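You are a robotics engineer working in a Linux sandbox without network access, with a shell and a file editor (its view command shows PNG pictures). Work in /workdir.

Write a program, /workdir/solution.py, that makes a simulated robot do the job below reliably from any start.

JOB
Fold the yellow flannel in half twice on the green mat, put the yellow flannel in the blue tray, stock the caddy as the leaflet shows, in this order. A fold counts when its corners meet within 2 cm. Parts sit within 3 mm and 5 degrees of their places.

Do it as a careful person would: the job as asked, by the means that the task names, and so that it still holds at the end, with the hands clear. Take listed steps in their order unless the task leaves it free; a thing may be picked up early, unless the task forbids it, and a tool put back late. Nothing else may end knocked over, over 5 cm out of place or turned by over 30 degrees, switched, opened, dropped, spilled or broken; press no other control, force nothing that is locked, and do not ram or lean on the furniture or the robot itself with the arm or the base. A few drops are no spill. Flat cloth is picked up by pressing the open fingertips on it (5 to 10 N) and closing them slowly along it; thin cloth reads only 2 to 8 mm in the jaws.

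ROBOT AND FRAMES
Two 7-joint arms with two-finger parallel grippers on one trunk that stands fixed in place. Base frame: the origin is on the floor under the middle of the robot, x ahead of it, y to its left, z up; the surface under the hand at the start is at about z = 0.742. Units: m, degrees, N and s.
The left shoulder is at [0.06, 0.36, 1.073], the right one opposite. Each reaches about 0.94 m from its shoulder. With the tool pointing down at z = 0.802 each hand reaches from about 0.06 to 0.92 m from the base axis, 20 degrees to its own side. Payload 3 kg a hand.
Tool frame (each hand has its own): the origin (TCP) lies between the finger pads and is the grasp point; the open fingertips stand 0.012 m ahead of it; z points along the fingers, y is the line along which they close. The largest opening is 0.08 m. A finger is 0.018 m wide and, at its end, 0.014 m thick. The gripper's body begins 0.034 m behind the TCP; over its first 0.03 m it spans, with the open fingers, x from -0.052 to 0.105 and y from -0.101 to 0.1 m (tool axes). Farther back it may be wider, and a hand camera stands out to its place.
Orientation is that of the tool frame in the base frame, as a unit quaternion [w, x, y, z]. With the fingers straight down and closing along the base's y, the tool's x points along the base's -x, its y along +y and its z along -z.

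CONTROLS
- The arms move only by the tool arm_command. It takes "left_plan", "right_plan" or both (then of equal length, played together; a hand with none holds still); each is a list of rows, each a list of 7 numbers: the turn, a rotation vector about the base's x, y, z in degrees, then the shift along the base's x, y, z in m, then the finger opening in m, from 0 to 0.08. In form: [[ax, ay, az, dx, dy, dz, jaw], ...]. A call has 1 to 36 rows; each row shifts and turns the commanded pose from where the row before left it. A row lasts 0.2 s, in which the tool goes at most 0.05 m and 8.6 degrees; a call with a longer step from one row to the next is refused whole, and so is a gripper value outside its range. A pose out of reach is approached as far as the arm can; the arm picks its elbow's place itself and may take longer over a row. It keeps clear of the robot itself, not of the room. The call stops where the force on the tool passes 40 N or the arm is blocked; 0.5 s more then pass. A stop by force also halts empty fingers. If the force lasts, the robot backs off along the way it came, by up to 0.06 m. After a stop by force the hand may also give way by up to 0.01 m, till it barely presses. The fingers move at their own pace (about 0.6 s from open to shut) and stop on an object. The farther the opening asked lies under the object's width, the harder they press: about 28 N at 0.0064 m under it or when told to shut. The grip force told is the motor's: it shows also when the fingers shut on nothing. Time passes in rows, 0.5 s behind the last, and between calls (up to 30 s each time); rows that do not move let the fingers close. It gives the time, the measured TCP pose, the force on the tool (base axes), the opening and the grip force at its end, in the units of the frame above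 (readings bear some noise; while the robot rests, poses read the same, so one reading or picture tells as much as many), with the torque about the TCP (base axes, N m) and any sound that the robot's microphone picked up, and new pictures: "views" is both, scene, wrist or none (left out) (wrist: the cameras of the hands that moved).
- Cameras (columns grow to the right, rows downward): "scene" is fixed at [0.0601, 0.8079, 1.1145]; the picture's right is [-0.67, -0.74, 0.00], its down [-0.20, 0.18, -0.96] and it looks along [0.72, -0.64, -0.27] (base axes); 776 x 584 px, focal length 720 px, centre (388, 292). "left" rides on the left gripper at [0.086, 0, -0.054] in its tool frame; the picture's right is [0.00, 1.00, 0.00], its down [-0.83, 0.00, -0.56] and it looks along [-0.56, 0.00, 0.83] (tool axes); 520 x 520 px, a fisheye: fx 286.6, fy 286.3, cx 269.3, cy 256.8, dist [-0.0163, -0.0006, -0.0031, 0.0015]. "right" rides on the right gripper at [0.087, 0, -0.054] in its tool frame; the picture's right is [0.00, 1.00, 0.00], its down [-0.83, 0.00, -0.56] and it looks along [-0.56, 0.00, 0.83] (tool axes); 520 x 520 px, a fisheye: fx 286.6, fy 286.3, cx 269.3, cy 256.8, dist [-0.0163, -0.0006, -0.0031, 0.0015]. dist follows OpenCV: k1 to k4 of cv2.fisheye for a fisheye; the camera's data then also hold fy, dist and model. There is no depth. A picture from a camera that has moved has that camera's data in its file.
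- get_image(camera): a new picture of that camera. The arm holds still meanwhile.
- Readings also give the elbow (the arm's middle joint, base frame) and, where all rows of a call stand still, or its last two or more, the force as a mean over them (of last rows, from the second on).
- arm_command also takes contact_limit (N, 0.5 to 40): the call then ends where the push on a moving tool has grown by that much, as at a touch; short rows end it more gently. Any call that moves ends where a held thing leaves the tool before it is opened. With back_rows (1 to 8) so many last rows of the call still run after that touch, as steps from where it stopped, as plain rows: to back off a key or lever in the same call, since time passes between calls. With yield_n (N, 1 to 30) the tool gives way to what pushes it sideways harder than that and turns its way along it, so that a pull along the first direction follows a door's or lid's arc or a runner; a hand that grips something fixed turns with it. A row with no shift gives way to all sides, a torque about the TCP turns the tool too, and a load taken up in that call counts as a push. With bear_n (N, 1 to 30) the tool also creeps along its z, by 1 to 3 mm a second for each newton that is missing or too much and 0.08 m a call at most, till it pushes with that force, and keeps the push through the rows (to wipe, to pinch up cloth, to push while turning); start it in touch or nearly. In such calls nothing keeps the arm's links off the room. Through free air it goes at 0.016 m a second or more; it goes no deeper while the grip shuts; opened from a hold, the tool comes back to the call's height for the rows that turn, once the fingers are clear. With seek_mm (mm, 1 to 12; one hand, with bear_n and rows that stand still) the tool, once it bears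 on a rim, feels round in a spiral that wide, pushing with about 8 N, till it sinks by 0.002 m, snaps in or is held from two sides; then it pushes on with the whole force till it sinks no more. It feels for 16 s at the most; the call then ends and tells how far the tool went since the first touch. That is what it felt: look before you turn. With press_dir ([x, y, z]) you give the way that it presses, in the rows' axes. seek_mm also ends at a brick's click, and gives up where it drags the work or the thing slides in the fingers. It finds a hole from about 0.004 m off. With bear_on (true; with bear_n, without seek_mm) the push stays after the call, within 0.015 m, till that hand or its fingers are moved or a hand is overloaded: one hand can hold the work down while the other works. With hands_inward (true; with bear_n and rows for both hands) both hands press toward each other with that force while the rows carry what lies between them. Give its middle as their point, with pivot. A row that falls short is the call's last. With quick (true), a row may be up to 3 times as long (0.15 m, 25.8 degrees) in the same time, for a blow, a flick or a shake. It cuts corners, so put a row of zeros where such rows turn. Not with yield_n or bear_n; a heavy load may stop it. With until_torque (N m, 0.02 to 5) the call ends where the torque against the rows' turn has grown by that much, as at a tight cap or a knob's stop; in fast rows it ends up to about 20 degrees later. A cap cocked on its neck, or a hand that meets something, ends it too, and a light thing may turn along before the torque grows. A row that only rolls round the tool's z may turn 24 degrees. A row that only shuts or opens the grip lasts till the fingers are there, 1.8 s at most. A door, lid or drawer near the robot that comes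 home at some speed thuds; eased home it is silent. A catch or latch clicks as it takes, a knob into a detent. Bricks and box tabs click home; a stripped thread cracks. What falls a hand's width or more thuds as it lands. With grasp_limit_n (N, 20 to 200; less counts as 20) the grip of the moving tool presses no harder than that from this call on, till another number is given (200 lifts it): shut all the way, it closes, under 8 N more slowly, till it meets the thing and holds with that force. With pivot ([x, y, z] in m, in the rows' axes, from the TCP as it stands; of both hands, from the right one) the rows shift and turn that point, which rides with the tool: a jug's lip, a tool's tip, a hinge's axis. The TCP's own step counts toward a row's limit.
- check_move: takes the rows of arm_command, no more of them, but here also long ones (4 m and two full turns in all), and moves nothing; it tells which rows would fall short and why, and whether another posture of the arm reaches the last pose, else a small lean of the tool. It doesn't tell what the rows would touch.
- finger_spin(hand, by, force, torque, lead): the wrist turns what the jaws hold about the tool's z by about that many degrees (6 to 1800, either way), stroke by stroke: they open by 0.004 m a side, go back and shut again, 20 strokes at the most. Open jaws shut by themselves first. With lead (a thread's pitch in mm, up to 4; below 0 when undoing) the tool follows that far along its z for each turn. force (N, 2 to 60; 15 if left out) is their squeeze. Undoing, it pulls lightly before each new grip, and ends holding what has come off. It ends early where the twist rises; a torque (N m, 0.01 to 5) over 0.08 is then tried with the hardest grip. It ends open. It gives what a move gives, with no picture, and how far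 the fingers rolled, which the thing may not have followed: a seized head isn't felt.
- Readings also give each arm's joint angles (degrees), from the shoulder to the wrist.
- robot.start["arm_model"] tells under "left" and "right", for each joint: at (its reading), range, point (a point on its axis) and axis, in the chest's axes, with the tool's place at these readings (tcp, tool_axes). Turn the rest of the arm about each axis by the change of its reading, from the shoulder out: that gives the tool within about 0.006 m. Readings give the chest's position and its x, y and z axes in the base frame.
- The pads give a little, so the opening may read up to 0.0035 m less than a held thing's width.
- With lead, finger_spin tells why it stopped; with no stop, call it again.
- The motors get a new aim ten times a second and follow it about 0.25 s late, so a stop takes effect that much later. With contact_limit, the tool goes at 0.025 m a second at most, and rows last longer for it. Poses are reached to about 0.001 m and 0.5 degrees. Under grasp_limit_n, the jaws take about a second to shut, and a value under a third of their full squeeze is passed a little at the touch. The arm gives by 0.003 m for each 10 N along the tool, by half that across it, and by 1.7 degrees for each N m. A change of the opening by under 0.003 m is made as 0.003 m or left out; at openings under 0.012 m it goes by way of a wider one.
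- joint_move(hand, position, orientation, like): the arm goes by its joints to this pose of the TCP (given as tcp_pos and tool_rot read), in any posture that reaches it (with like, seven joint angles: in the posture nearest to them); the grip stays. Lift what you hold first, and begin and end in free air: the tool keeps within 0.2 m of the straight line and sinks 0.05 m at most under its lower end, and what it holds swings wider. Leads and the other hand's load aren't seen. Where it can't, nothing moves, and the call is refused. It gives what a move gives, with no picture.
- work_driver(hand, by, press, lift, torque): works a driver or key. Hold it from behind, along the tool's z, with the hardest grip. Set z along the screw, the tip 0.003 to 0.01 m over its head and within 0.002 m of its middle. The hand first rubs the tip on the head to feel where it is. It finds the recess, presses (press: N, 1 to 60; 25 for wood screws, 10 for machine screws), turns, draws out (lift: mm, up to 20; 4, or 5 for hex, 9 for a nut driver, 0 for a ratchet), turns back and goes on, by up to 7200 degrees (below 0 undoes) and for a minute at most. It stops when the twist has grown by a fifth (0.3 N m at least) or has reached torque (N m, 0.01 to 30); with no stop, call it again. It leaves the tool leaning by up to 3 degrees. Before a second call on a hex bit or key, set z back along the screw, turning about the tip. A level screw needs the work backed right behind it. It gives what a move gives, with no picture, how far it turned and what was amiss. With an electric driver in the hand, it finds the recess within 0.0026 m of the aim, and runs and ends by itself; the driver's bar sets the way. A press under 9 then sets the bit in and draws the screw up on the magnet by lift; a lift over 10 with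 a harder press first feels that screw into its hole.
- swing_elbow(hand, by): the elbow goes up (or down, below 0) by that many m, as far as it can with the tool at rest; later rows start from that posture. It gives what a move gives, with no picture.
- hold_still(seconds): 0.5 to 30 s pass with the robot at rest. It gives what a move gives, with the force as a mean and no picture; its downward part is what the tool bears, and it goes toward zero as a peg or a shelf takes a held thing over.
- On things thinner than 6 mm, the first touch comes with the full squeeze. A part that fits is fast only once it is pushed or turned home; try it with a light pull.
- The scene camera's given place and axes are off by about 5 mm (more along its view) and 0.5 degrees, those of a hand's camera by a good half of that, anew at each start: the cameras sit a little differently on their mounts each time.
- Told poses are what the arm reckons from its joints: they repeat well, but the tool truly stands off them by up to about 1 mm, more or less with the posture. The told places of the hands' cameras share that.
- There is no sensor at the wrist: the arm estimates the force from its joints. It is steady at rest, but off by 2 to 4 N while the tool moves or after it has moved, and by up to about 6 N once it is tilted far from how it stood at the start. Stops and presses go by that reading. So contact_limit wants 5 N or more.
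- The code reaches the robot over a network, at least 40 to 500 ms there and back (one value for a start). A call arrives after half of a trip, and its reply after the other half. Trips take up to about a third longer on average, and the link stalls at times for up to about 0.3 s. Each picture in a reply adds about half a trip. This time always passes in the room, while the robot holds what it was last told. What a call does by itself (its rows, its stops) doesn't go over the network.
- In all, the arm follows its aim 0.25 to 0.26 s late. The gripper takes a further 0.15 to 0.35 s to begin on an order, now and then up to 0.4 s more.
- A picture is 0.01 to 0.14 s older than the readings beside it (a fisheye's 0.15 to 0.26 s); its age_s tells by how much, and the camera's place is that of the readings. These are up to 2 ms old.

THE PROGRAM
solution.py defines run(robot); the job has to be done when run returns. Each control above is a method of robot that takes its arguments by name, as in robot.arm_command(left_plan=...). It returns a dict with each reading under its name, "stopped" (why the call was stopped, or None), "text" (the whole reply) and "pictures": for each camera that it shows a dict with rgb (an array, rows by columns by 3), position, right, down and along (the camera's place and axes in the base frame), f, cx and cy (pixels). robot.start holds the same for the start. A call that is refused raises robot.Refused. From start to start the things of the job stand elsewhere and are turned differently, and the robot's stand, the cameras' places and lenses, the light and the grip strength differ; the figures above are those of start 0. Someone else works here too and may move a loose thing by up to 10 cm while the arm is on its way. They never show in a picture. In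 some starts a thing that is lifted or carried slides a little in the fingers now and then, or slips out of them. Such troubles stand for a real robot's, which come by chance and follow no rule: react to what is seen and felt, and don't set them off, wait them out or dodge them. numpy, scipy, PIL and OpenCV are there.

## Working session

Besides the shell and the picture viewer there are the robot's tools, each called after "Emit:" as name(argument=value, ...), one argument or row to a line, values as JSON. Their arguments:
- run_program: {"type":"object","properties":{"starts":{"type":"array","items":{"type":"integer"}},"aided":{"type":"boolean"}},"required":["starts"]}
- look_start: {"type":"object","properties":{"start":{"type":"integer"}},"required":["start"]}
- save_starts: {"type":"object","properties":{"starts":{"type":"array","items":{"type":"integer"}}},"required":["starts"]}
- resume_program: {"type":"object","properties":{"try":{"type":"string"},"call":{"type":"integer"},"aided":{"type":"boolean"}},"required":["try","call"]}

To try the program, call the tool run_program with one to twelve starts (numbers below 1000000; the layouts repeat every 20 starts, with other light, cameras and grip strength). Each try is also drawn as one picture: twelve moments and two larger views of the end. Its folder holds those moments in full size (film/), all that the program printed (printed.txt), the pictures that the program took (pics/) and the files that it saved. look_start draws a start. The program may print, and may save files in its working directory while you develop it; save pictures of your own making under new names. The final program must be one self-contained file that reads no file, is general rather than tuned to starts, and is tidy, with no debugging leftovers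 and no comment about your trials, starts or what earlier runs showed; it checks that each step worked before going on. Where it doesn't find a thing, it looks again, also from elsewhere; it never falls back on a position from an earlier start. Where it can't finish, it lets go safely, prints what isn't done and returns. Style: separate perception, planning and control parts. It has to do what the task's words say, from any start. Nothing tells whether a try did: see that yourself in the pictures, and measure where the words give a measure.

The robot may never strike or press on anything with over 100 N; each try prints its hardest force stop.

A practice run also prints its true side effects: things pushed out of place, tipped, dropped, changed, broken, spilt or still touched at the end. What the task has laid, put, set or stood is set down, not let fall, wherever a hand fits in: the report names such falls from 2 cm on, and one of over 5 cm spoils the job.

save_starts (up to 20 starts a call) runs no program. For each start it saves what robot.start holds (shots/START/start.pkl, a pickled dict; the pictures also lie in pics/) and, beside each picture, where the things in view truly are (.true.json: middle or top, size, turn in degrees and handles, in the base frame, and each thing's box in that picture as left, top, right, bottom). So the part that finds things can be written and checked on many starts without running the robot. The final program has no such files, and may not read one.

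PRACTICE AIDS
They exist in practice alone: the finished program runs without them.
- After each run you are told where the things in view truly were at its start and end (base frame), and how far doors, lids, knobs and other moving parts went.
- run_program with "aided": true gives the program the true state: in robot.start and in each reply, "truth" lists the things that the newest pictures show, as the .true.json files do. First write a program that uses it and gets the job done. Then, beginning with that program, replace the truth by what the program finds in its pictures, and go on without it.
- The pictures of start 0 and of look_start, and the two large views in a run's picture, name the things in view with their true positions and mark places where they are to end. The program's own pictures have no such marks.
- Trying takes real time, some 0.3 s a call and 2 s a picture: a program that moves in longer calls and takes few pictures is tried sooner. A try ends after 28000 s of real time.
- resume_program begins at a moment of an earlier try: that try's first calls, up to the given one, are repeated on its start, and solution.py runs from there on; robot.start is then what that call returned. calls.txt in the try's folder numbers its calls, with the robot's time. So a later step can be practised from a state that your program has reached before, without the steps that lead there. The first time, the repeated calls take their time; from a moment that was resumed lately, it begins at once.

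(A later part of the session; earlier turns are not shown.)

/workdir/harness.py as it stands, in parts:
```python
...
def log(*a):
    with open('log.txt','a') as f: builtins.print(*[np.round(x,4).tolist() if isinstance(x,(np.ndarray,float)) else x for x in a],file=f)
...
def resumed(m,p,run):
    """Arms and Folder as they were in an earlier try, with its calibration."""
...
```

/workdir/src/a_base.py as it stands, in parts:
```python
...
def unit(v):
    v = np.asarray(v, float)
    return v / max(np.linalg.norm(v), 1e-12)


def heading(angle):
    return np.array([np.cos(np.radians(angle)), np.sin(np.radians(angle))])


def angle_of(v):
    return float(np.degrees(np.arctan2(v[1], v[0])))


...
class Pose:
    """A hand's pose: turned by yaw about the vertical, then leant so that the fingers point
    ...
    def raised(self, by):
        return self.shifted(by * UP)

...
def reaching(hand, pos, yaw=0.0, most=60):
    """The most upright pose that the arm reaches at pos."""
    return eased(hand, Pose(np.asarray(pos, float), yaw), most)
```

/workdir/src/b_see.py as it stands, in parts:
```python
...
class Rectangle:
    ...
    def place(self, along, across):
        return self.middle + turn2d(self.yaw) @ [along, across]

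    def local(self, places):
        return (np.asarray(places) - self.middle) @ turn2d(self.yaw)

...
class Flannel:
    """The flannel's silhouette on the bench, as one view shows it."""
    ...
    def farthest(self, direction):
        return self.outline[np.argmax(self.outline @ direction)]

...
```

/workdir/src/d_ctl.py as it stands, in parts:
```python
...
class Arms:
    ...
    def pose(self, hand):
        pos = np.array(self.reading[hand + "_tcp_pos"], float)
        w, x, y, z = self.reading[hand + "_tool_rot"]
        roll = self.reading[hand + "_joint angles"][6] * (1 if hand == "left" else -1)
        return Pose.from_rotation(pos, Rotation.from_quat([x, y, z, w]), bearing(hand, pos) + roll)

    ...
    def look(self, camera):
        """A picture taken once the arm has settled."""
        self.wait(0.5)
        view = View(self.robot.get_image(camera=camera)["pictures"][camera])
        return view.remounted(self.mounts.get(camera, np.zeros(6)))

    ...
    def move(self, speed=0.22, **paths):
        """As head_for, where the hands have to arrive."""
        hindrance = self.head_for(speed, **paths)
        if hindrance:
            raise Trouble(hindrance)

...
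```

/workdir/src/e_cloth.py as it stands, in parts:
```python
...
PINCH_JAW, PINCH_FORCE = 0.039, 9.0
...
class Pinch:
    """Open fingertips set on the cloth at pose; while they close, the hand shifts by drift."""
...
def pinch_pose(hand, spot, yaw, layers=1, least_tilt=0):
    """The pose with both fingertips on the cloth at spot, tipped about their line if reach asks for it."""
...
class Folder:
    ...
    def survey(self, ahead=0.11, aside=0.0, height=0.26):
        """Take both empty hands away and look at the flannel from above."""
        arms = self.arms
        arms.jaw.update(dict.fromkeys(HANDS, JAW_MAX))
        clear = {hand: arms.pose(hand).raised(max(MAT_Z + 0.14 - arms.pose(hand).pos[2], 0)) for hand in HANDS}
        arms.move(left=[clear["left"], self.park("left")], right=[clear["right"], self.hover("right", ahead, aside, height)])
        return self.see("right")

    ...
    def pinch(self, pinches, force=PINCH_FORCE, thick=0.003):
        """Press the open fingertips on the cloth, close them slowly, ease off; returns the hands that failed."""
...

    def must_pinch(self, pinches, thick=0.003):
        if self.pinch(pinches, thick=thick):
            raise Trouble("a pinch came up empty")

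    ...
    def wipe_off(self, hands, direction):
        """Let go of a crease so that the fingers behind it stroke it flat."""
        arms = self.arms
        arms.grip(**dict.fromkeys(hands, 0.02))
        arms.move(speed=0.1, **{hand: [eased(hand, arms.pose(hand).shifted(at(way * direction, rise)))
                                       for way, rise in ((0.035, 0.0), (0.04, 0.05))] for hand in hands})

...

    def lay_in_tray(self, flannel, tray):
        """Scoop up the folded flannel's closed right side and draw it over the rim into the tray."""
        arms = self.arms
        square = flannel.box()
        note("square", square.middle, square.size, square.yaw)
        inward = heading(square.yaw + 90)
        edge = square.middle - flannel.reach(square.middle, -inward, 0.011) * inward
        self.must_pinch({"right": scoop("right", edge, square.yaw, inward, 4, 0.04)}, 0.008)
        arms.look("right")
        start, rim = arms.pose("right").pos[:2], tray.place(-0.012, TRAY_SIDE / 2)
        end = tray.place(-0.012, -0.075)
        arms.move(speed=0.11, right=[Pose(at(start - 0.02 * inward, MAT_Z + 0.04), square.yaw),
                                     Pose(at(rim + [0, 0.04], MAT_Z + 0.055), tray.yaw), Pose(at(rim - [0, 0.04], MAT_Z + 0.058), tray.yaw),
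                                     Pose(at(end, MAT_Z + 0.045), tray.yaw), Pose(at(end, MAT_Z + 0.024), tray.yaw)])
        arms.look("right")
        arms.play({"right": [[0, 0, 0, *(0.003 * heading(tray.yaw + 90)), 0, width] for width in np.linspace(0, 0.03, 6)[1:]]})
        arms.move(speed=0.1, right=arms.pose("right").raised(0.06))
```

View /workdir/v/a.png

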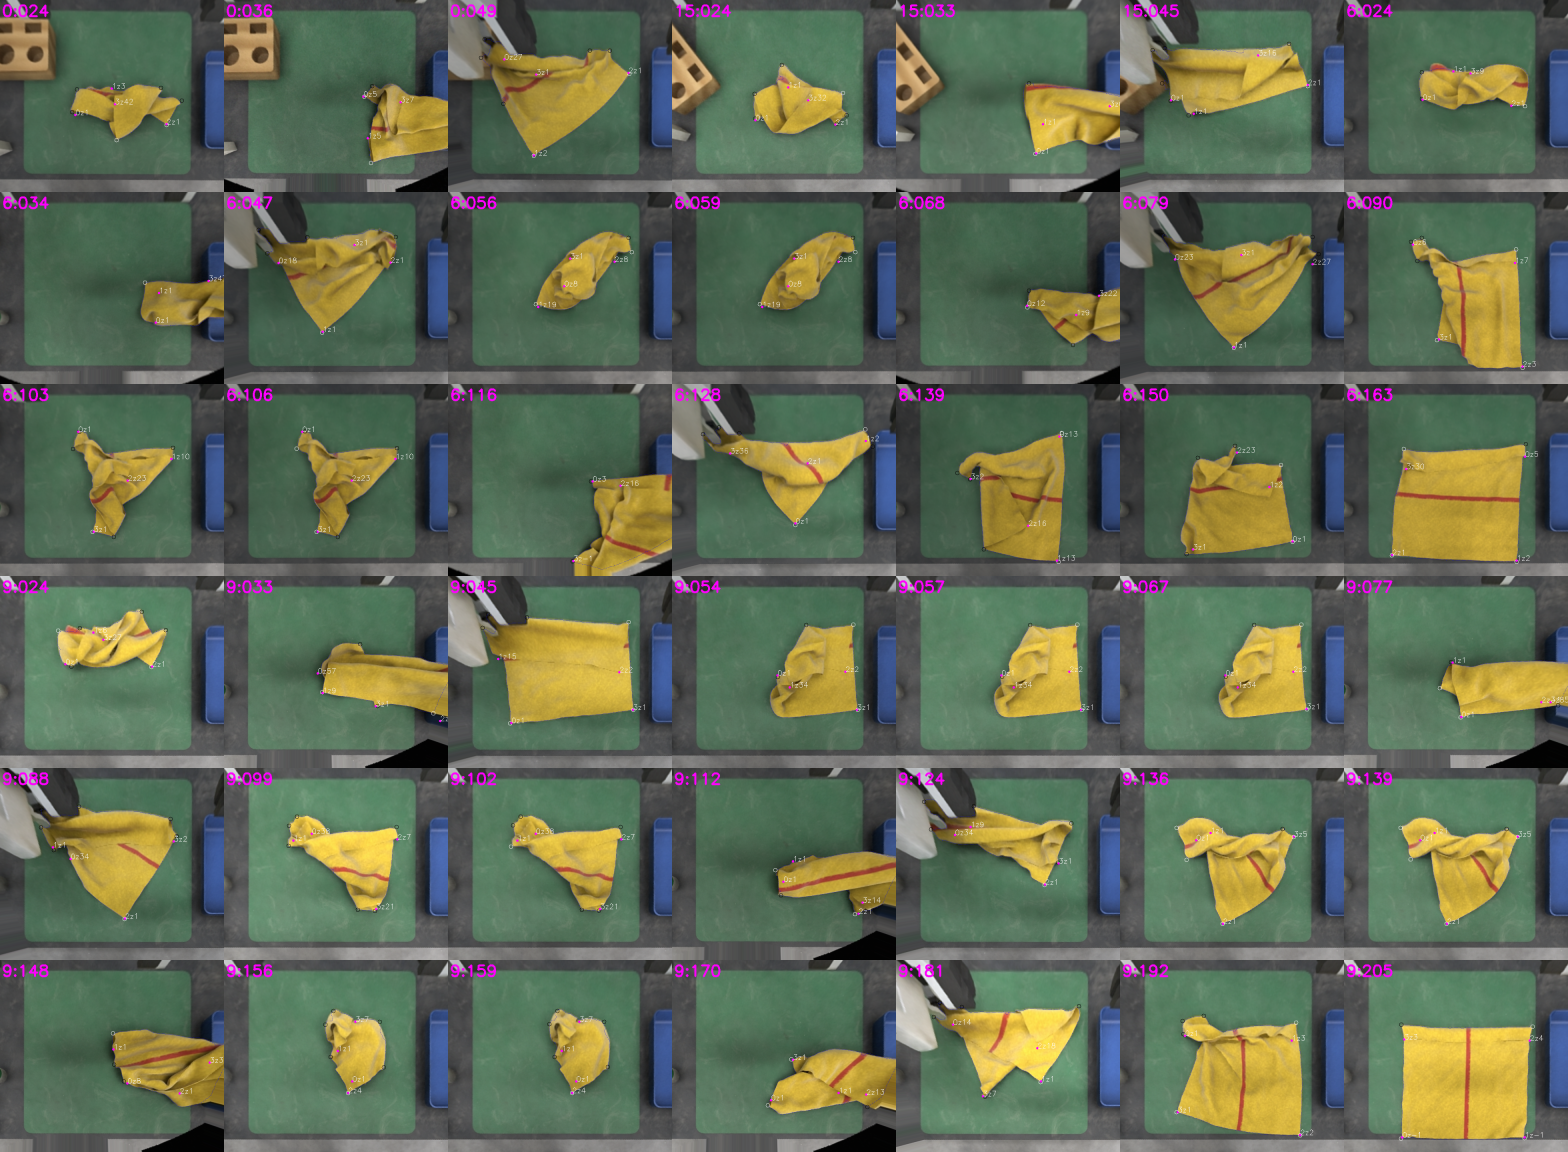

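```bash
cd /workdir; tail -12 runs/051_start16/calls.txt; python3 - <<'E'
s=open('src/e_cloth.py').read()
a=s.index("    def lay_in_tray")
s=s[:a]+'''    def lay_in_tray(self, flannel, tray):
        """Squeeze the folded flannel's closed corner, where all layers join, and draw it over the rim into the tray."""
        arms = self.arms
        square = flannel.box()
        diagonal = heading(square.yaw - 45)
        tip = flannel.farthest(diagonal)
        note("square", square.middle, square.size, square.yaw, tip)
        grip = tip - 0.021 * diagonal
        self.must_pinch({"right": Pinch(pinch_pose("right", grip, square.yaw - 45, 0), 0.07)}, 0.004, 5)
        arms.look("right")
        end = tray.place(0.066, -0.058)
        way = unit(end - grip)
        yaw = angle_of(way)

        def station(place, height, share):
            return reaching("right", at(place, MAT_Z + height), square.yaw - 45 + share * (yaw - square.yaw + 45))

        rim = grip + way * (tray.local(grip)[1] - TRAY_SIDE / 2) / abs(way[1])
        arms.move(speed=0.1, right=[station(grip + 0.005 * way, 0.04, 0), station(rim, HIGH, 0.3), station(end - 0.1 * way, HIGH, 0.6)])
        arms.look("right")
        arms.move(speed=0.1, right=[station(end - 0.03 * way, 0.055, 0.6), station(end, 0.025, 0.6)])
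        arms.look("right")
        arms.grip(right=0.03)
        arms.move(speed=0.1, right=arms.pose("right").raised(0.06))


HIGH = 0.065

'''
s=s.replace('''    def must_pinch(self, pinches, thick=0.003):
        if self.pinch(pinches, thick=thick):''','''    def must_pinch(self, pinches, thick=0.003, force=PINCH_FORCE):
        if self.pinch(pinches, force, thick):''')
open('src/e_cloth.py','w').write(s)
E
cat > solution.py <<'E'
import sys; sys.path.insert(0,'/workdir')
import harness, numpy as np, os, re
from harness import log
def f(m,p):
    A,F=harness.resumed(m,p,'049_start16')
    A.jaw.update(left=0,right=0)
    A.move(speed=0.1,**{h:A.pose(h).raised(0.009) for h in m.HANDS})
    F.wipe_off(m.HANDS,np.array([1.0,0])); log('STAGE second')
    fl=F.survey(0.08,-0.08,0.16)
    tray=m.Rectangle(np.array([0.728,-0.46]),np.array([0.225,0.225]),0)
    F.lay_in_tray(fl,tray); log('STAGE tray')
    A.jaw['right']=0.08; A.move(right=m.Pose(m.at(tray.middle,0.9))); m.Flannel(A.look('right'),tray.middle)
def run(robot): harness.run(robot,f)
E
```

```text
100 194.1 s get_image
101 197.6 s arm_command
102 198.7 s hold_still
103 198.8 s get_image
104 202.9 s arm_command
105 204.0 s hold_still
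106 204.3 s get_image
107 210.2 s arm_command
108 212.0 s arm_command
109 215.7 s arm_command
110 216.8 s hold_still
111 216.9 s get_image
```

```bash
cd /workdir; ls; cat solution.py; wc -l src/*.py; cat harness.py
```

```text
__pycache__
cam.py
dev.py
harness.py
kin.py
lg.sh
mock.py
mont.py
pics
runs
shots
show.py
sm.py
solution.py
src
src_048
start0
t_cal.py
t_cal2.py
t_cal3.py
t_first.py
t_mock.py
tm.py
tops.py
two.sh
v
view.py
zoom.py
zv.py
import sys; sys.path.insert(0,'/workdir')
import harness, numpy as np, os, re
from harness import log
def f(m,p):
    A,F=harness.resumed(m,p,'049_start16')
    A.jaw.update(left=0,right=0)
    A.move(speed=0.1,**{h:A.pose(h).raised(0.009) for h in m.HANDS})
    F.wipe_off(m.HANDS,np.array([1.0,0])); log('STAGE second')
    fl=F.survey(0.08,-0.08,0.16)
    tray=m.Rectangle(np.array([0.728,-0.46]),np.array([0.225,0.225]),0)
    F.lay_in_tray(fl,tray); log('STAGE tray')
    A.jaw['right']=0.08; A.move(right=m.Pose(m.at(tray.middle,0.9))); m.Flannel(A.look('right'),tray.middle)
def run(robot): harness.run(robot,f)
  126 src/a_base.py
  369 src/b_see.py
  107 src/d_ctl.py
  388 src/e_cloth.py
   35 src/z_run.py
 1025 total
"""Development wrapper: logs every call and keeps the flannel's views."""
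import glob, time, builtins, traceback, numpy as np, cv2, types, sys, pickle, json
from PIL import Image
def log(*a):
    with open('log.txt','a') as f: builtins.print(*[np.round(x,4).tolist() if isinstance(x,(np.ndarray,float)) else x for x in a],file=f)
def build():
    return ''.join(open(f).read() for f in sorted(glob.glob('/workdir/src/*.py')))
def load():
    m=types.ModuleType('sol'); sys.modules['sol']=m; m.note=log
    src=build(); open('sol_used.py','w').write(src) if 'runs' in __import__('os').getcwd() else None
    import linecache; linecache.cache['sol.py']=(len(src),None,src.splitlines(True),'sol.py')
    exec(compile(src,'sol.py','exec'),m.__dict__); return m
def thing(o,name):
    for t in o.get('truth') or []:
        if t['name']==name: return t
class Proxy:
    def __init__(s,r): s._r=r; s.start=r.start; s.Refused=r.Refused; s.n=0; s.last=r.start; s.read=r.start; s.pic=None
    def __getattr__(s,name):
        def f(**kw):
            t=time.time(); s.n+=1
            fr=[x.name for x in traceback.extract_stack() if x.filename=='sol.py' and x.name not in('play','run','<lambda>')]
            try: o=getattr(s._r,name)(**kw)
            except Exception as e: log(f'[{s.n}] {name} REFUSED',e,kw); raise
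            s.last=o
            if 'left_tcp_pos' in o: s.read=o
            ex={k:v for k,v in kw.items() if not k.endswith('_plan')}
            for c,p in o.get('pictures',{}).items():
                Image.fromarray(p['rgb']).save(f'c{s.n:03d}_{c}.png')
                json.dump({**{k:(v.tolist() if hasattr(v,'tolist') else v) for k,v in p.items() if k!='rgb'},'truth':o.get('truth'),'pose':{k:v for k,v in getattr(s,'read',{}).items() if k.startswith(c+'_')}},open(f'c{s.n:03d}_{c}.json','w'))
            fl=thing(o,'yellow flannel') if name=='get_image' else None
            log(f"[{s.n}] {'>'.join(fr[-3:])} t={o.get('clock','')} r={time.time()-t:.0f}",ex or '',('STOP '+o['stopped'][:90]) if o.get('stopped') else '',
                *[f"{h[0]}:{o[h+'_tcp_pos']} F{o[h+'_ft_force']} w{o[h+'_gripper_width']} g{o[h+'_gripper_force']}" for h in('left','right') if h+'_plan' in kw and h+'_tcp_pos' in o],
                *( [fl['own_corners'],fl['lies_open']] if fl else []),*[v for k,v in o.items() if 'sound' in k or 'heard' in k])
            return o
        return f
def draw(m,f,truth,label):
    i=np.clip(f.plan.image,0,255).astype(np.uint8).copy(); P=lambda p: tuple(int(round(v)) for v in ((np.array(p[:2])-f.plan.low)/f.plan.step)[::-1])
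    for p in f.outline[::3]: cv2.circle(i,P(p),0,(0,0,255),-1)
    for c in f.corners(): cv2.circle(i,P(c.tip),5,(255,255,255) if c.square else (0,0,0),1)
    i=i[::-1,::-1].copy(); H,W=i.shape[:2]
    if truth:
        for k,c in enumerate(truth['own_corners']):
            q=P(c); q=(W-1-q[0],H-1-q[1]); cv2.circle(i,q,3,(255,0,255),-1); cv2.putText(i,f'{k}z{int((c[2]-0.742)*1000)}',q,0,0.6,(255,255,255),1)
    return i[90:-70,90:-70]
def setup(robot):
    m=load(); p=Proxy(robot); init=m.Flannel.__init__
    def wrapped(self,*a,**k):
        init(self,*a,**k); Image.fromarray(draw(m,self,thing(p.last,'yellow flannel'),'')).save(f'top{p.n:03d}.png')
    m.Flannel.__init__=wrapped
    return m,p
def run(robot,f=None):
    m,p=setup(robot)
    try: (f or (lambda m,p:m.run(p)))(m,p)
    except Exception as e:
        log(traceback.format_exc()); print('EXC',repr(e)[:200],'at call',p.n)
def variant(n):
    import os
    for k in range(n):
        try: os.mkdir(f'/workdir/v/lock{k}'); log('variant',k,time.strftime('%X')); return k
        except FileExistsError: pass
    return 0

def resumed(m,p,run):
    """Arms and Folder as they were in an earlier try, with its calibration."""
    import os
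    from cam import loadpic
    A=m.Arms(p); cache=f'/workdir/runs/{run}/cal.pkl'
    if not os.path.exists(cache):
        views={h:[m.View(loadpic(f)) for f in sorted(glob.glob(f'/workdir/runs/{run}/c0*_{h}.png'))[:3]] for h in m.HANDS}
        mounts,mat=m.calibrate(views,m.find_mat(views['right'][0])); pickle.dump((mounts,mat.middle,mat.yaw),open(cache,'wb'))
    A.mounts,c,yaw=pickle.load(open(cache,'rb'))
    return A,m.Folder(A,m.Rectangle(c,m.MAT_SIZE,yaw))
```

```bash
cd /workdir; cat src/a_base.py src/b_see.py
```

```text
"""Fold the flannel twice on the mat, lay it in the tray, then stock the polishing caddy.

The file has four parts: geometry, perception, planning and control; run() is at the end.
Lengths are in metres, angles in degrees, all places in the robot's base frame.
"""
import copy
import itertools
from dataclasses import dataclass, field, replace

import cv2
import numpy as np
from scipy import ndimage, optimize
from scipy.spatial.transform import Rotation

# ======================================================================================
# Geometry
# ======================================================================================

HANDS = ("left", "right")
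SHOULDER = {"left": np.array([0.06, 0.36, 1.073]), "right": np.array([0.06, -0.36, 1.073])}
WRIST_BEHIND, WRIST_ASIDE = 0.207, 0.088    # the wrist's centre as seen from the TCP
EASY_STRETCH, FULL_STRETCH = 0.700, 0.713   # shoulder to wrist: with room to spare, and at most
TIP_AHEAD, FINGER_HALF_WIDTH, JAW_MAX = 0.012, 0.009, 0.08
FINGERS_DOWN = Rotation.from_matrix(np.diag([-1.0, 1.0, -1.0]))
MAT_Z, BENCH_Z = 0.742, 0.740
UP = np.array([0.0, 0.0, 1.0])


class Trouble(Exception):
    """A step did not work out; the message says how."""


def unit(v):
    v = np.asarray(v, float)
    return v / max(np.linalg.norm(v), 1e-12)


def heading(angle):
    return np.array([np.cos(np.radians(angle)), np.sin(np.radians(angle))])


def angle_of(v):
    return float(np.degrees(np.arctan2(v[1], v[0])))


def wrap(angle, period=360.0):
    return (angle + period / 2) % period - period / 2


def left_of(v):
    return np.array([-v[1], v[0]])


def at(xy, z):
    return np.array([xy[0], xy[1], z], float)


def turn2d(angle):
    return np.column_stack([heading(angle), left_of(heading(angle))])


@dataclass(frozen=True, eq=False)
class Pose:
    """A hand's pose: turned by yaw about the vertical, then leant so that the fingers point
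    along the level vector lean, by as many degrees as it is long. At yaw 0 the fingers close
    along y and the camera is on the robot's side. Yaw is not wrapped: it follows the wrist."""
    pos: np.ndarray
    yaw: float = 0.0
    lean: np.ndarray = field(default_factory=lambda: np.zeros(2))

    @property
    def rotation(self):
        leaning = Rotation.from_rotvec([self.lean[1], -self.lean[0], 0], degrees=True)
        return leaning * Rotation.from_euler("z", self.yaw, degrees=True) * FINGERS_DOWN

    @property
    def axes(self):
        return self.rotation.as_matrix()

    @staticmethod
    def from_rotation(pos, rotation, near_yaw):
        fingers = rotation.as_matrix()[:, 2]
        lean = unit(fingers[:2]) * np.degrees(np.arccos(np.clip(-fingers[2], -1, 1)))
        rest = rotation.as_matrix().T @ Pose(pos, 0.0, lean).axes
        yaw = np.degrees(np.arctan2(rest[1, 0], rest[0, 0]))
        return Pose(np.asarray(pos, float), near_yaw + wrap(yaw - near_yaw), lean)

    def shifted(self, by):
        return replace(self, pos=self.pos + by)

    def raised(self, by):
        return self.shifted(by * UP)

    def blend(self, other, share):
        return Pose(self.pos + share * (other.pos - self.pos), self.yaw + share * (other.yaw - self.yaw),
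                    self.lean + share * (other.lean - self.lean))


def bearing(hand, pos):
    """The direction from the hand's shoulder to a place."""
    return angle_of(np.asarray(pos)[:2] - SHOULDER[hand][:2])


def stretch(hand, pose):
    """How far from the shoulder the wrist must be for this pose."""
    fingers = pose.axes[:, 2]
    span = pose.pos - WRIST_BEHIND * fingers - SHOULDER[hand]
    along = span @ fingers
    return np.hypot(np.linalg.norm(span - along * fingers) - WRIST_ASIDE, along)


def eased(hand, pose, most=60):
    """The pose, leant further away from the shoulder just as far as the arm's reach asks."""
    away = heading(bearing(hand, pose.pos))
    for tilt in range(0, most + 1, 2):
        leant = replace(pose, lean=pose.lean + tilt * away)
        if stretch(hand, leant) < EASY_STRETCH + 0.005:
            break
    return leant


def reaching(hand, pos, yaw=0.0, most=60):
    """The most upright pose that the arm reaches at pos."""
    return eased(hand, Pose(np.asarray(pos, float), yaw), most)


# ======================================================================================
# Perception: cameras and colours
# ======================================================================================

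class View:
    """A picture with its camera, white-balanced and held as brightness and two log colour ratios."""

    def __init__(self, picture):
        self.rgb = np.asarray(picture["rgb"])
        self.position = np.array(picture["position"], float)
        told = np.array([picture["right"], picture["down"], picture["along"]], float)
        self.axes = Rotation.from_matrix(told).as_matrix()
        self.focal = np.array([picture["f"], picture.get("fy", picture["f"])], float)
        self.centre = np.array([picture["cx"], picture["cy"]], float)
        self.dist = np.array(picture["dist"], float) if "dist" in picture else None
        self.image = self._balanced(self.rgb)

    @staticmethod
    def _balanced(rgb):
        image = rgb.astype(np.float32) + 2
        light, red, blue = colour_ratios(cv2.blur(image, (5, 5))[40:330:4, 60:-60:4])
        grey = (np.abs(red) < 0.16) & (np.abs(blue + 0.03) < 0.2) & (light > 25) & (light < 130)
        if grey.sum() > 150:
            image *= np.exp([-np.median(red[grey]), 0, -np.median(blue[grey])]).astype(np.float32)
        return image

    def remounted(self, mount):
        """The same view from a camera that sits off its told place: a turn and a shift in its own axes."""
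        view = copy.copy(self)
        view.position = self.position + mount[3:] @ self.axes
        view.axes = Rotation.from_rotvec(mount[:3], degrees=True).as_matrix().T @ self.axes
        return view

    def sample(self, points):
        """The colours at points in space."""
        pixels = self.project(points)
        return np.stack([ndimage.map_coordinates(self.image[..., k], [pixels[..., 1], pixels[..., 0]], order=1,
                                                 mode="nearest") for k in range(3)], -1)

    def project(self, points):
        local = (np.asarray(points, float) - self.position) @ self.axes.T
        if self.dist is None:
            return self.centre + self.focal * local[..., :2] / np.maximum(local[..., 2:], 1e-6)
        radius = np.maximum(np.hypot(local[..., 0], local[..., 1]), 1e-9)
        return self.centre + self.focal * local[..., :2] * (self._bent(np.arctan2(radius, local[..., 2])) / radius)[..., None]

    def _bent(self, theta):
        t2, k = theta * theta, self.dist
        return theta * (1 + t2 * (k[0] + t2 * (k[1] + t2 * (k[2] + t2 * k[3]))))

    def rays(self, pixels):
        flat = (np.asarray(pixels, float) - self.centre) / self.focal
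        if self.dist is None:
            local = np.concatenate([flat, np.ones_like(flat[..., :1])], -1)
            return local / np.linalg.norm(local, axis=-1, keepdims=True) @ self.axes
        bent = np.maximum(np.linalg.norm(flat, axis=-1, keepdims=True), 1e-9)
        theta = bent
        for _ in range(4):
            theta = theta * bent / self._bent(theta)
        return np.concatenate([flat / bent * np.sin(theta), np.cos(theta)], -1) @ self.axes

    def on_plane(self, pixels, z):
        rays = self.rays(pixels)
        return self.position + rays * (z - self.position[2]) / np.minimum(rays[..., 2:], -1e-6)

    def shows(self, pixels):
        """Whether pixels lie in the lens's circle and clear of the hand's own body."""
        u, v = pixels[..., 0], pixels[..., 1]
        inside = (u > 1) & (v > 1) & (u < self.rgb.shape[1] - 2) & (v < self.rgb.shape[0] - 2)
        if self.dist is None:
            return inside
        du, dv = u - self.centre[0], v - self.centre[1]
        return inside & (np.hypot(du, dv) < 290) & (dv < 175 - 0.0009 * du ** 2)


def colour_ratios(image):
    """Brightness, log(red / green) and log(blue / green)."""
    return image.mean(-1), np.log(image[..., 0] / image[..., 1]), np.log(image[..., 2] / image[..., 1])


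COLOURS = {
    "yellow": lambda light, red, blue: (red > -0.08) & (red < 0.42) & (blue < -0.32 - 1.3 * np.maximum(red, 0)),
    "warm": lambda light, red, blue: (red > -0.05) & (blue < -0.2 + 0.5 * np.maximum(red, 0)),
    "wood": lambda light, red, blue: (red > 0.1) & (red < 0.5) & (blue < -1.4 * red) & (blue > -0.25 - 1.6 * red),
    "orange": lambda light, red, blue: (red > 0.4) & (blue < -0.7 * red) & (blue > -1.6 * red),
    "red": lambda light, red, blue: (red > 0.45) & (blue > -0.55 * red),
    "blue": lambda light, red, blue: (red < -0.15) & (blue > 0.25),
    "green": lambda light, red, blue: (red < -0.17) & (blue < -0.08),
}


class Plan:
    """A view redrawn as seen from straight above, true to scale at the height z."""

    def __init__(self, view, low, high, z, step=0.001):
        self.low, self.step = np.asarray(low, float), step
        shape = np.round((np.asarray(high) - self.low) / step).astype(int)
        grid = self.low + step * np.moveaxis(np.indices(shape), 0, -1)
        pixels = view.project(np.dstack([grid, np.full(shape, z)])).astype(np.float32)
        self.seen = view.shows(pixels)
        self.image = cv2.remap(view.image, pixels[..., 0], pixels[..., 1], cv2.INTER_LINEAR,
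                               borderMode=cv2.BORDER_REPLICATE)
        self.ratios = colour_ratios(cv2.GaussianBlur(self.image, (0, 0), 0.0008 / step))

    def colour(self, name):
        return COLOURS[name](*self.ratios) & self.seen & (self.ratios[0] > 12)

    def places(self, cells):
        return self.low + self.step * np.asarray(cells, float)

    def sample(self, grid, places):
        cells = (np.asarray(places) - self.low) / self.step
        return ndimage.map_coordinates(grid.astype(np.float32), np.moveaxis(cells, -1, 0), order=1, cval=0.0)

    def outline(self, mask):
        """The anticlockwise outline of a mask's largest patch, in even steps."""
        contours, _ = cv2.findContours(mask.astype(np.uint8), cv2.RETR_EXTERNAL, cv2.CHAIN_APPROX_NONE)
        points = self.places(max(contours, key=cv2.contourArea)[:, 0, ::-1])
        if cv2.contourArea(points.astype(np.float32), oriented=True) < 0:
            points = points[::-1]
        points = ndimage.gaussian_filter1d(points, 1.0, axis=0, mode="wrap")
        walked = np.concatenate([[0], np.cumsum(np.linalg.norm(np.diff(points, axis=0), axis=1))])
        even = np.arange(0, walked[-1], 0.001)
        return np.column_stack([np.interp(even, walked, points[:, k]) for k in (0, 1)])


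def softened(errors):
    """Residuals whose squares grow only linearly beyond 1, so that outliers count little."""
    return np.sign(errors) * np.sqrt(2 * (np.sqrt(1 + errors ** 2) - 1))


def largest(mask):
    labels, count = ndimage.label(mask)
    if count == 0:
        return mask
    return labels == 1 + np.argmax(np.bincount(labels.ravel())[1:])


def disc(radius):
    return cv2.getStructuringElement(cv2.MORPH_ELLIPSE, (2 * radius + 1, 2 * radius + 1))


def opened(mask, radius):
    return cv2.morphologyEx(mask.astype(np.uint8), cv2.MORPH_OPEN, disc(radius)) > 0


def closed(mask, radius):
    return cv2.morphologyEx(mask.astype(np.uint8), cv2.MORPH_CLOSE, disc(radius)) > 0


def grown(mask, radius):
    return cv2.dilate(mask.astype(np.uint8), disc(radius)) > 0


@dataclass(frozen=True, eq=False)
class Rectangle:
    middle: np.ndarray
    size: np.ndarray        # along the axis at yaw, and across it
    yaw: float

    @staticmethod
    def around(points):
        """The smallest rectangle round some points, with its yaw within 45 degrees of x."""
        middle, size, yaw = cv2.minAreaRect((np.asarray(points) * 1000).astype(np.float32))
        swapped = round((yaw - wrap(yaw, 90)) / 90) % 2
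        return Rectangle(np.array(middle) / 1000, np.array(size[::-1] if swapped else size) / 1000, wrap(yaw, 90))

    def place(self, along, across):
        return self.middle + turn2d(self.yaw) @ [along, across]

    def local(self, places):
        return (np.asarray(places) - self.middle) @ turn2d(self.yaw)

    def outside_by(self, places):
        """How far places lie outside the rectangle; below 0 inside."""
        return (np.abs(self.local(places)) - self.size / 2).max(-1)

    @property
    def corners(self):
        return np.array([self.place(*(self.size / 2 * s)) for s in ((-1, -1), (1, -1), (1, 1), (-1, 1))])


def find_mat(view):
    """The green mat's rectangle, or None unless the view shows all of it."""
    plan = Plan(view, (0.35, -0.75), (1.2, 0.65), MAT_Z, 0.002)
    patch = largest(opened(plan.colour("green"), 5))
    if patch.sum() * plan.step ** 2 < 0.06:
        return None
    mat = Rectangle.around(plan.places(np.argwhere(patch)))
    return mat if np.all(mat.size > 0.36) and np.all(mat.size < 0.48) else None


MAT_SIZE = np.array([0.41, 0.42])
MOUNT_SPREAD = np.array([0.25, 0.25, 0.25, 0.0022, 0.0022, 0.004])      # how far off a hand's camera may sit
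POSE_SPREAD = np.array([0.07, 0.07, 0.07, 0.0006, 0.0006, 0.0006])      # and the hand from its told pose
TRAY_SIDE, TRAY_TOP = 0.225, BENCH_Z + 0.03
SIDES = np.array([[1.0, 0.0], [0.0, 1.0], [-1.0, 0.0], [0.0, -1.0]])    # a rectangle's outward normals


def find_tray(view):
    """The blue tray's rim, or None unless the view shows about all of it."""
    plan = Plan(view, (0.35, -0.95), (1.2, 0.4), TRAY_TOP, 0.002)
    patch = largest(closed(opened(plan.colour("blue"), 2), 5))
    if patch.sum() * plan.step ** 2 < 0.008:
        return None
    tray = Rectangle.around(plan.places(np.argwhere(patch)))
    return tray if np.all(np.abs(tray.size - TRAY_SIDE) < 0.05) else None


def mat_edges(view, mat):
    """For each side of the mat that shows: its normal, the pixels on it, and its height."""
    found, across = [], np.linspace(-0.012, 0.012, 49)
    for normal in SIDES:
        along = np.arange(-0.17, 0.17, 0.006)
        edge = normal * mat.size / 2 + along[:, None] * left_of(normal)
        z = BENCH_Z if mat.local(view.position[:2]) @ normal > mat.size @ np.abs(normal) / 2 else MAT_Z
        flat = mat.middle + (edge[:, None] + across[:, None] * normal) @ turn2d(mat.yaw).T
        points = np.dstack([flat, np.full(flat.shape[:2], z)])
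        colours = view.sample(points)
        green = colours[..., 1] - colours[..., 0]
        inner, outer = green[:, :10].mean(1, keepdims=True), green[:, -10:].mean(1, keepdims=True)
        share = (green - outer) / np.maximum(inner - outer, 1)
        crossing = across[10] + (share[:, 10:-10].sum(1) - 0.5) * (across[1] - across[0])
        light, red, blue = colour_ratios(colours[:, -10:].mean(1))
        good = (view.shows(view.project(points)).all(1) & COLOURS["green"](*colour_ratios(colours[:, :10].mean(1)))
                & (np.abs(red) < 0.14) & (np.abs(blue) < 0.2) & (share[:, :10].std(1) < 0.1) & (share[:, -10:].std(1) < 0.1)
                & (np.abs(share - 0.5).max(1) < 0.8) & (np.linalg.norm(points[:, 24] - view.position, axis=1) < 0.55))
        if good.sum() >= 8:
            on_edge = points[:, 24] + crossing[:, None] * at(turn2d(mat.yaw) @ normal, 0)
            found.append((normal, view.project(on_edge[good]), z))
    return found


def calibrate(views, mat):
    """How each hand's camera sits on its mount, and where the mat truly lies, from views (hand -> list) of it."""
    shots = [(hand, view) for hand in views for view in views[hand]]

    def unpack(values):
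        offsets = values[3:].reshape(-1, 6)
        mounts = dict(zip(views, offsets[:len(views)] * MOUNT_SPREAD))
        fitted = [view.remounted(mounts[hand] + own * POSE_SPREAD) for (hand, view), own in zip(shots, offsets[len(views):])]
        return mounts, fitted, Rectangle(mat.middle + values[:2] / 1000, MAT_SIZE, mat.yaw + values[2] / 10)

    def misfit(values):
        _, fitted, guess = unpack(values)
        errors = [values[3:]]
        for view, edges in zip(fitted, measured):
            for normal, pixels, z in edges:
                places = view.on_plane(pixels, z)
                off = guess.local(places[:, :2]) @ normal - guess.size @ np.abs(normal) / 2
                errors.append(softened(off / (0.0025 * np.linalg.norm(places - view.position, axis=1))))
        return np.concatenate(errors)

    values = np.zeros(3 + 6 * (len(views) + len(shots)))
    for _ in range(3):
        _, fitted, guess = unpack(values)
        measured = [mat_edges(view, guess) for view in fitted]
        values = optimize.least_squares(misfit, values, method="lm", max_nfev=5 * len(values)).x
    mounts, _, mat = unpack(values)
    return mounts, mat


# ======================================================================================
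# Perception: the flannel
# ======================================================================================

FLANNEL_SIDE = 0.317     # of its silhouette
FLANNEL_Z = MAT_Z + 0.002


@dataclass(frozen=True, eq=False)
class Corner:
    """A corner of an outline, with the directions of its two edges and how far they run straight."""
    tip: np.ndarray
    ahead: np.ndarray       # anticlockwise along the outline
    back: np.ndarray
    run_ahead: float
    run_back: float

    @property
    def angle(self):
        return float(np.degrees(np.arccos(np.clip(self.ahead @ self.back, -1, 1))))

    @property
    def inward(self):
        return unit(self.ahead + self.back)

    @property
    def square(self):
        return abs(self.angle - 90) < 14 and min(self.run_ahead, self.run_back) > 0.035


class Flannel:
    """The flannel's silhouette on the bench, as one view shows it."""

    def __init__(self, view, middle, z=FLANNEL_Z):
        self.view = view
        self.plan = plan = Plan(view, middle - (0.32, 0.36), middle + (0.32, 0.36), z)
        core = largest(closed(opened(plan.colour("yellow"), 2), 9))
        self.mask = ndimage.binary_fill_holes(largest(opened(plan.colour("warm") & grown(core, 6), 1)))
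        self.area = self.mask.sum() * plan.step ** 2
        if self.area < 0.001:
            raise Trouble("the flannel is not in view")
        self.outline = plan.outline(self.mask)
        self.middle = plan.places(np.argwhere(self.mask).mean(0))
        self.depth = (ndimage.distance_transform_edt(self.mask) - ndimage.distance_transform_edt(~self.mask)) * plan.step

    def inside_by(self, places):
        return self.plan.sample(self.depth + 1, places) - 1

    def farthest(self, direction):
        return self.outline[np.argmax(self.outline @ direction)]

    def corners(self):
        """The outline's sharp convex corners."""
        line, reach = self.outline, 18
        ahead, back = np.roll(line, -reach, 0) - line, np.roll(line, reach, 0) - line
        inner = np.degrees(np.arctan2(ahead[:, 0] * back[:, 1] - ahead[:, 1] * back[:, 0], (ahead * back).sum(1))) % 360
        peaks = np.flatnonzero((inner == ndimage.minimum_filter1d(inner, 2 * reach + 1, mode="wrap")) & (inner < 135))
        return [self._corner_at(index) for index in peaks]

    def _corner_at(self, index):
        edges = []
        for way in (1, -1):
            points = self.outline[(index + way * np.arange(4, 300)) % len(self.outline)]
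            start = points[:28].mean(0)
            direction = unit(points[18:28].mean(0) - points[:10].mean(0))
            off = np.abs((points - start) @ left_of(direction)) > 0.002 + 0.1 * np.abs((points - start) @ direction)
            edges.append((start, direction, 0.004 + 0.001 * (np.argmax(off) if off.any() else len(off))))
        (p, u, run_u), (q, v, run_v) = edges
        tip = self.outline[index]
        if abs(u @ left_of(v)) > 0.5:
            meeting = p + u * ((q - p) @ left_of(v)) / (u @ left_of(v))
            tip = meeting if np.linalg.norm(meeting - tip) < 0.006 else tip
        return Corner(tip, u, v, run_u, run_v)

    def outer_corner(self, direction):
        """The square corner that stands out farthest in this direction, or None."""
        direction = unit(direction)
        found = [c for c in self.corners() if c.square and c.inward @ direction < -0.5
                 and (self.farthest(direction) - c.tip) @ direction < 0.025]
        return max(found, key=lambda c: c.tip @ direction, default=None)

    def reach(self, start, direction, half_width=0.008):
        """How far the silhouette extends from start in a direction, within a narrow band."""
        offsets = self.outline - start
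        band = np.abs(offsets @ left_of(direction)) < half_width
        return float((offsets[band] @ direction).max()) if band.any() else 0.0

    def spread_sheet(self):
        """The flannel's square if it lies open from its near edge to well past its middle, else None."""
        left, right = self.outer_corner([-1, 1]), self.outer_corner([-1, -1])
        if left is None or right is None:
            return None
        side, across = np.linalg.norm(left.tip - right.tip), unit(left.tip - right.tip)
        sheet = Rectangle((left.tip + right.tip) / 2 - FLANNEL_SIDE / 2 * left_of(across), np.array([FLANNEL_SIDE, side]),
                          angle_of(across) - 90)
        depths, asides = np.arange(0.0, 0.225, 0.01) - FLANNEL_SIDE / 2, np.linspace(-side / 2, side / 2, 25)
        rim = ([sheet.place(depth, way * side / 2) for depth in depths for way in (-1, 1)]
               + [sheet.place(depths[0], aside) for aside in asides])
        gaps = self.inside_by(np.array(rim))
        note("sheet", side, sheet.yaw, gaps.min(), gaps.max(), left.tip, right.tip)
        if abs(side - FLANNEL_SIDE) < 0.012 and abs(sheet.yaw) < 15 and gaps.min() > -0.011 and gaps.max() < 0.008:
            return sheet
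        return None

    def box(self):
        return Rectangle.around(self.outline)
```

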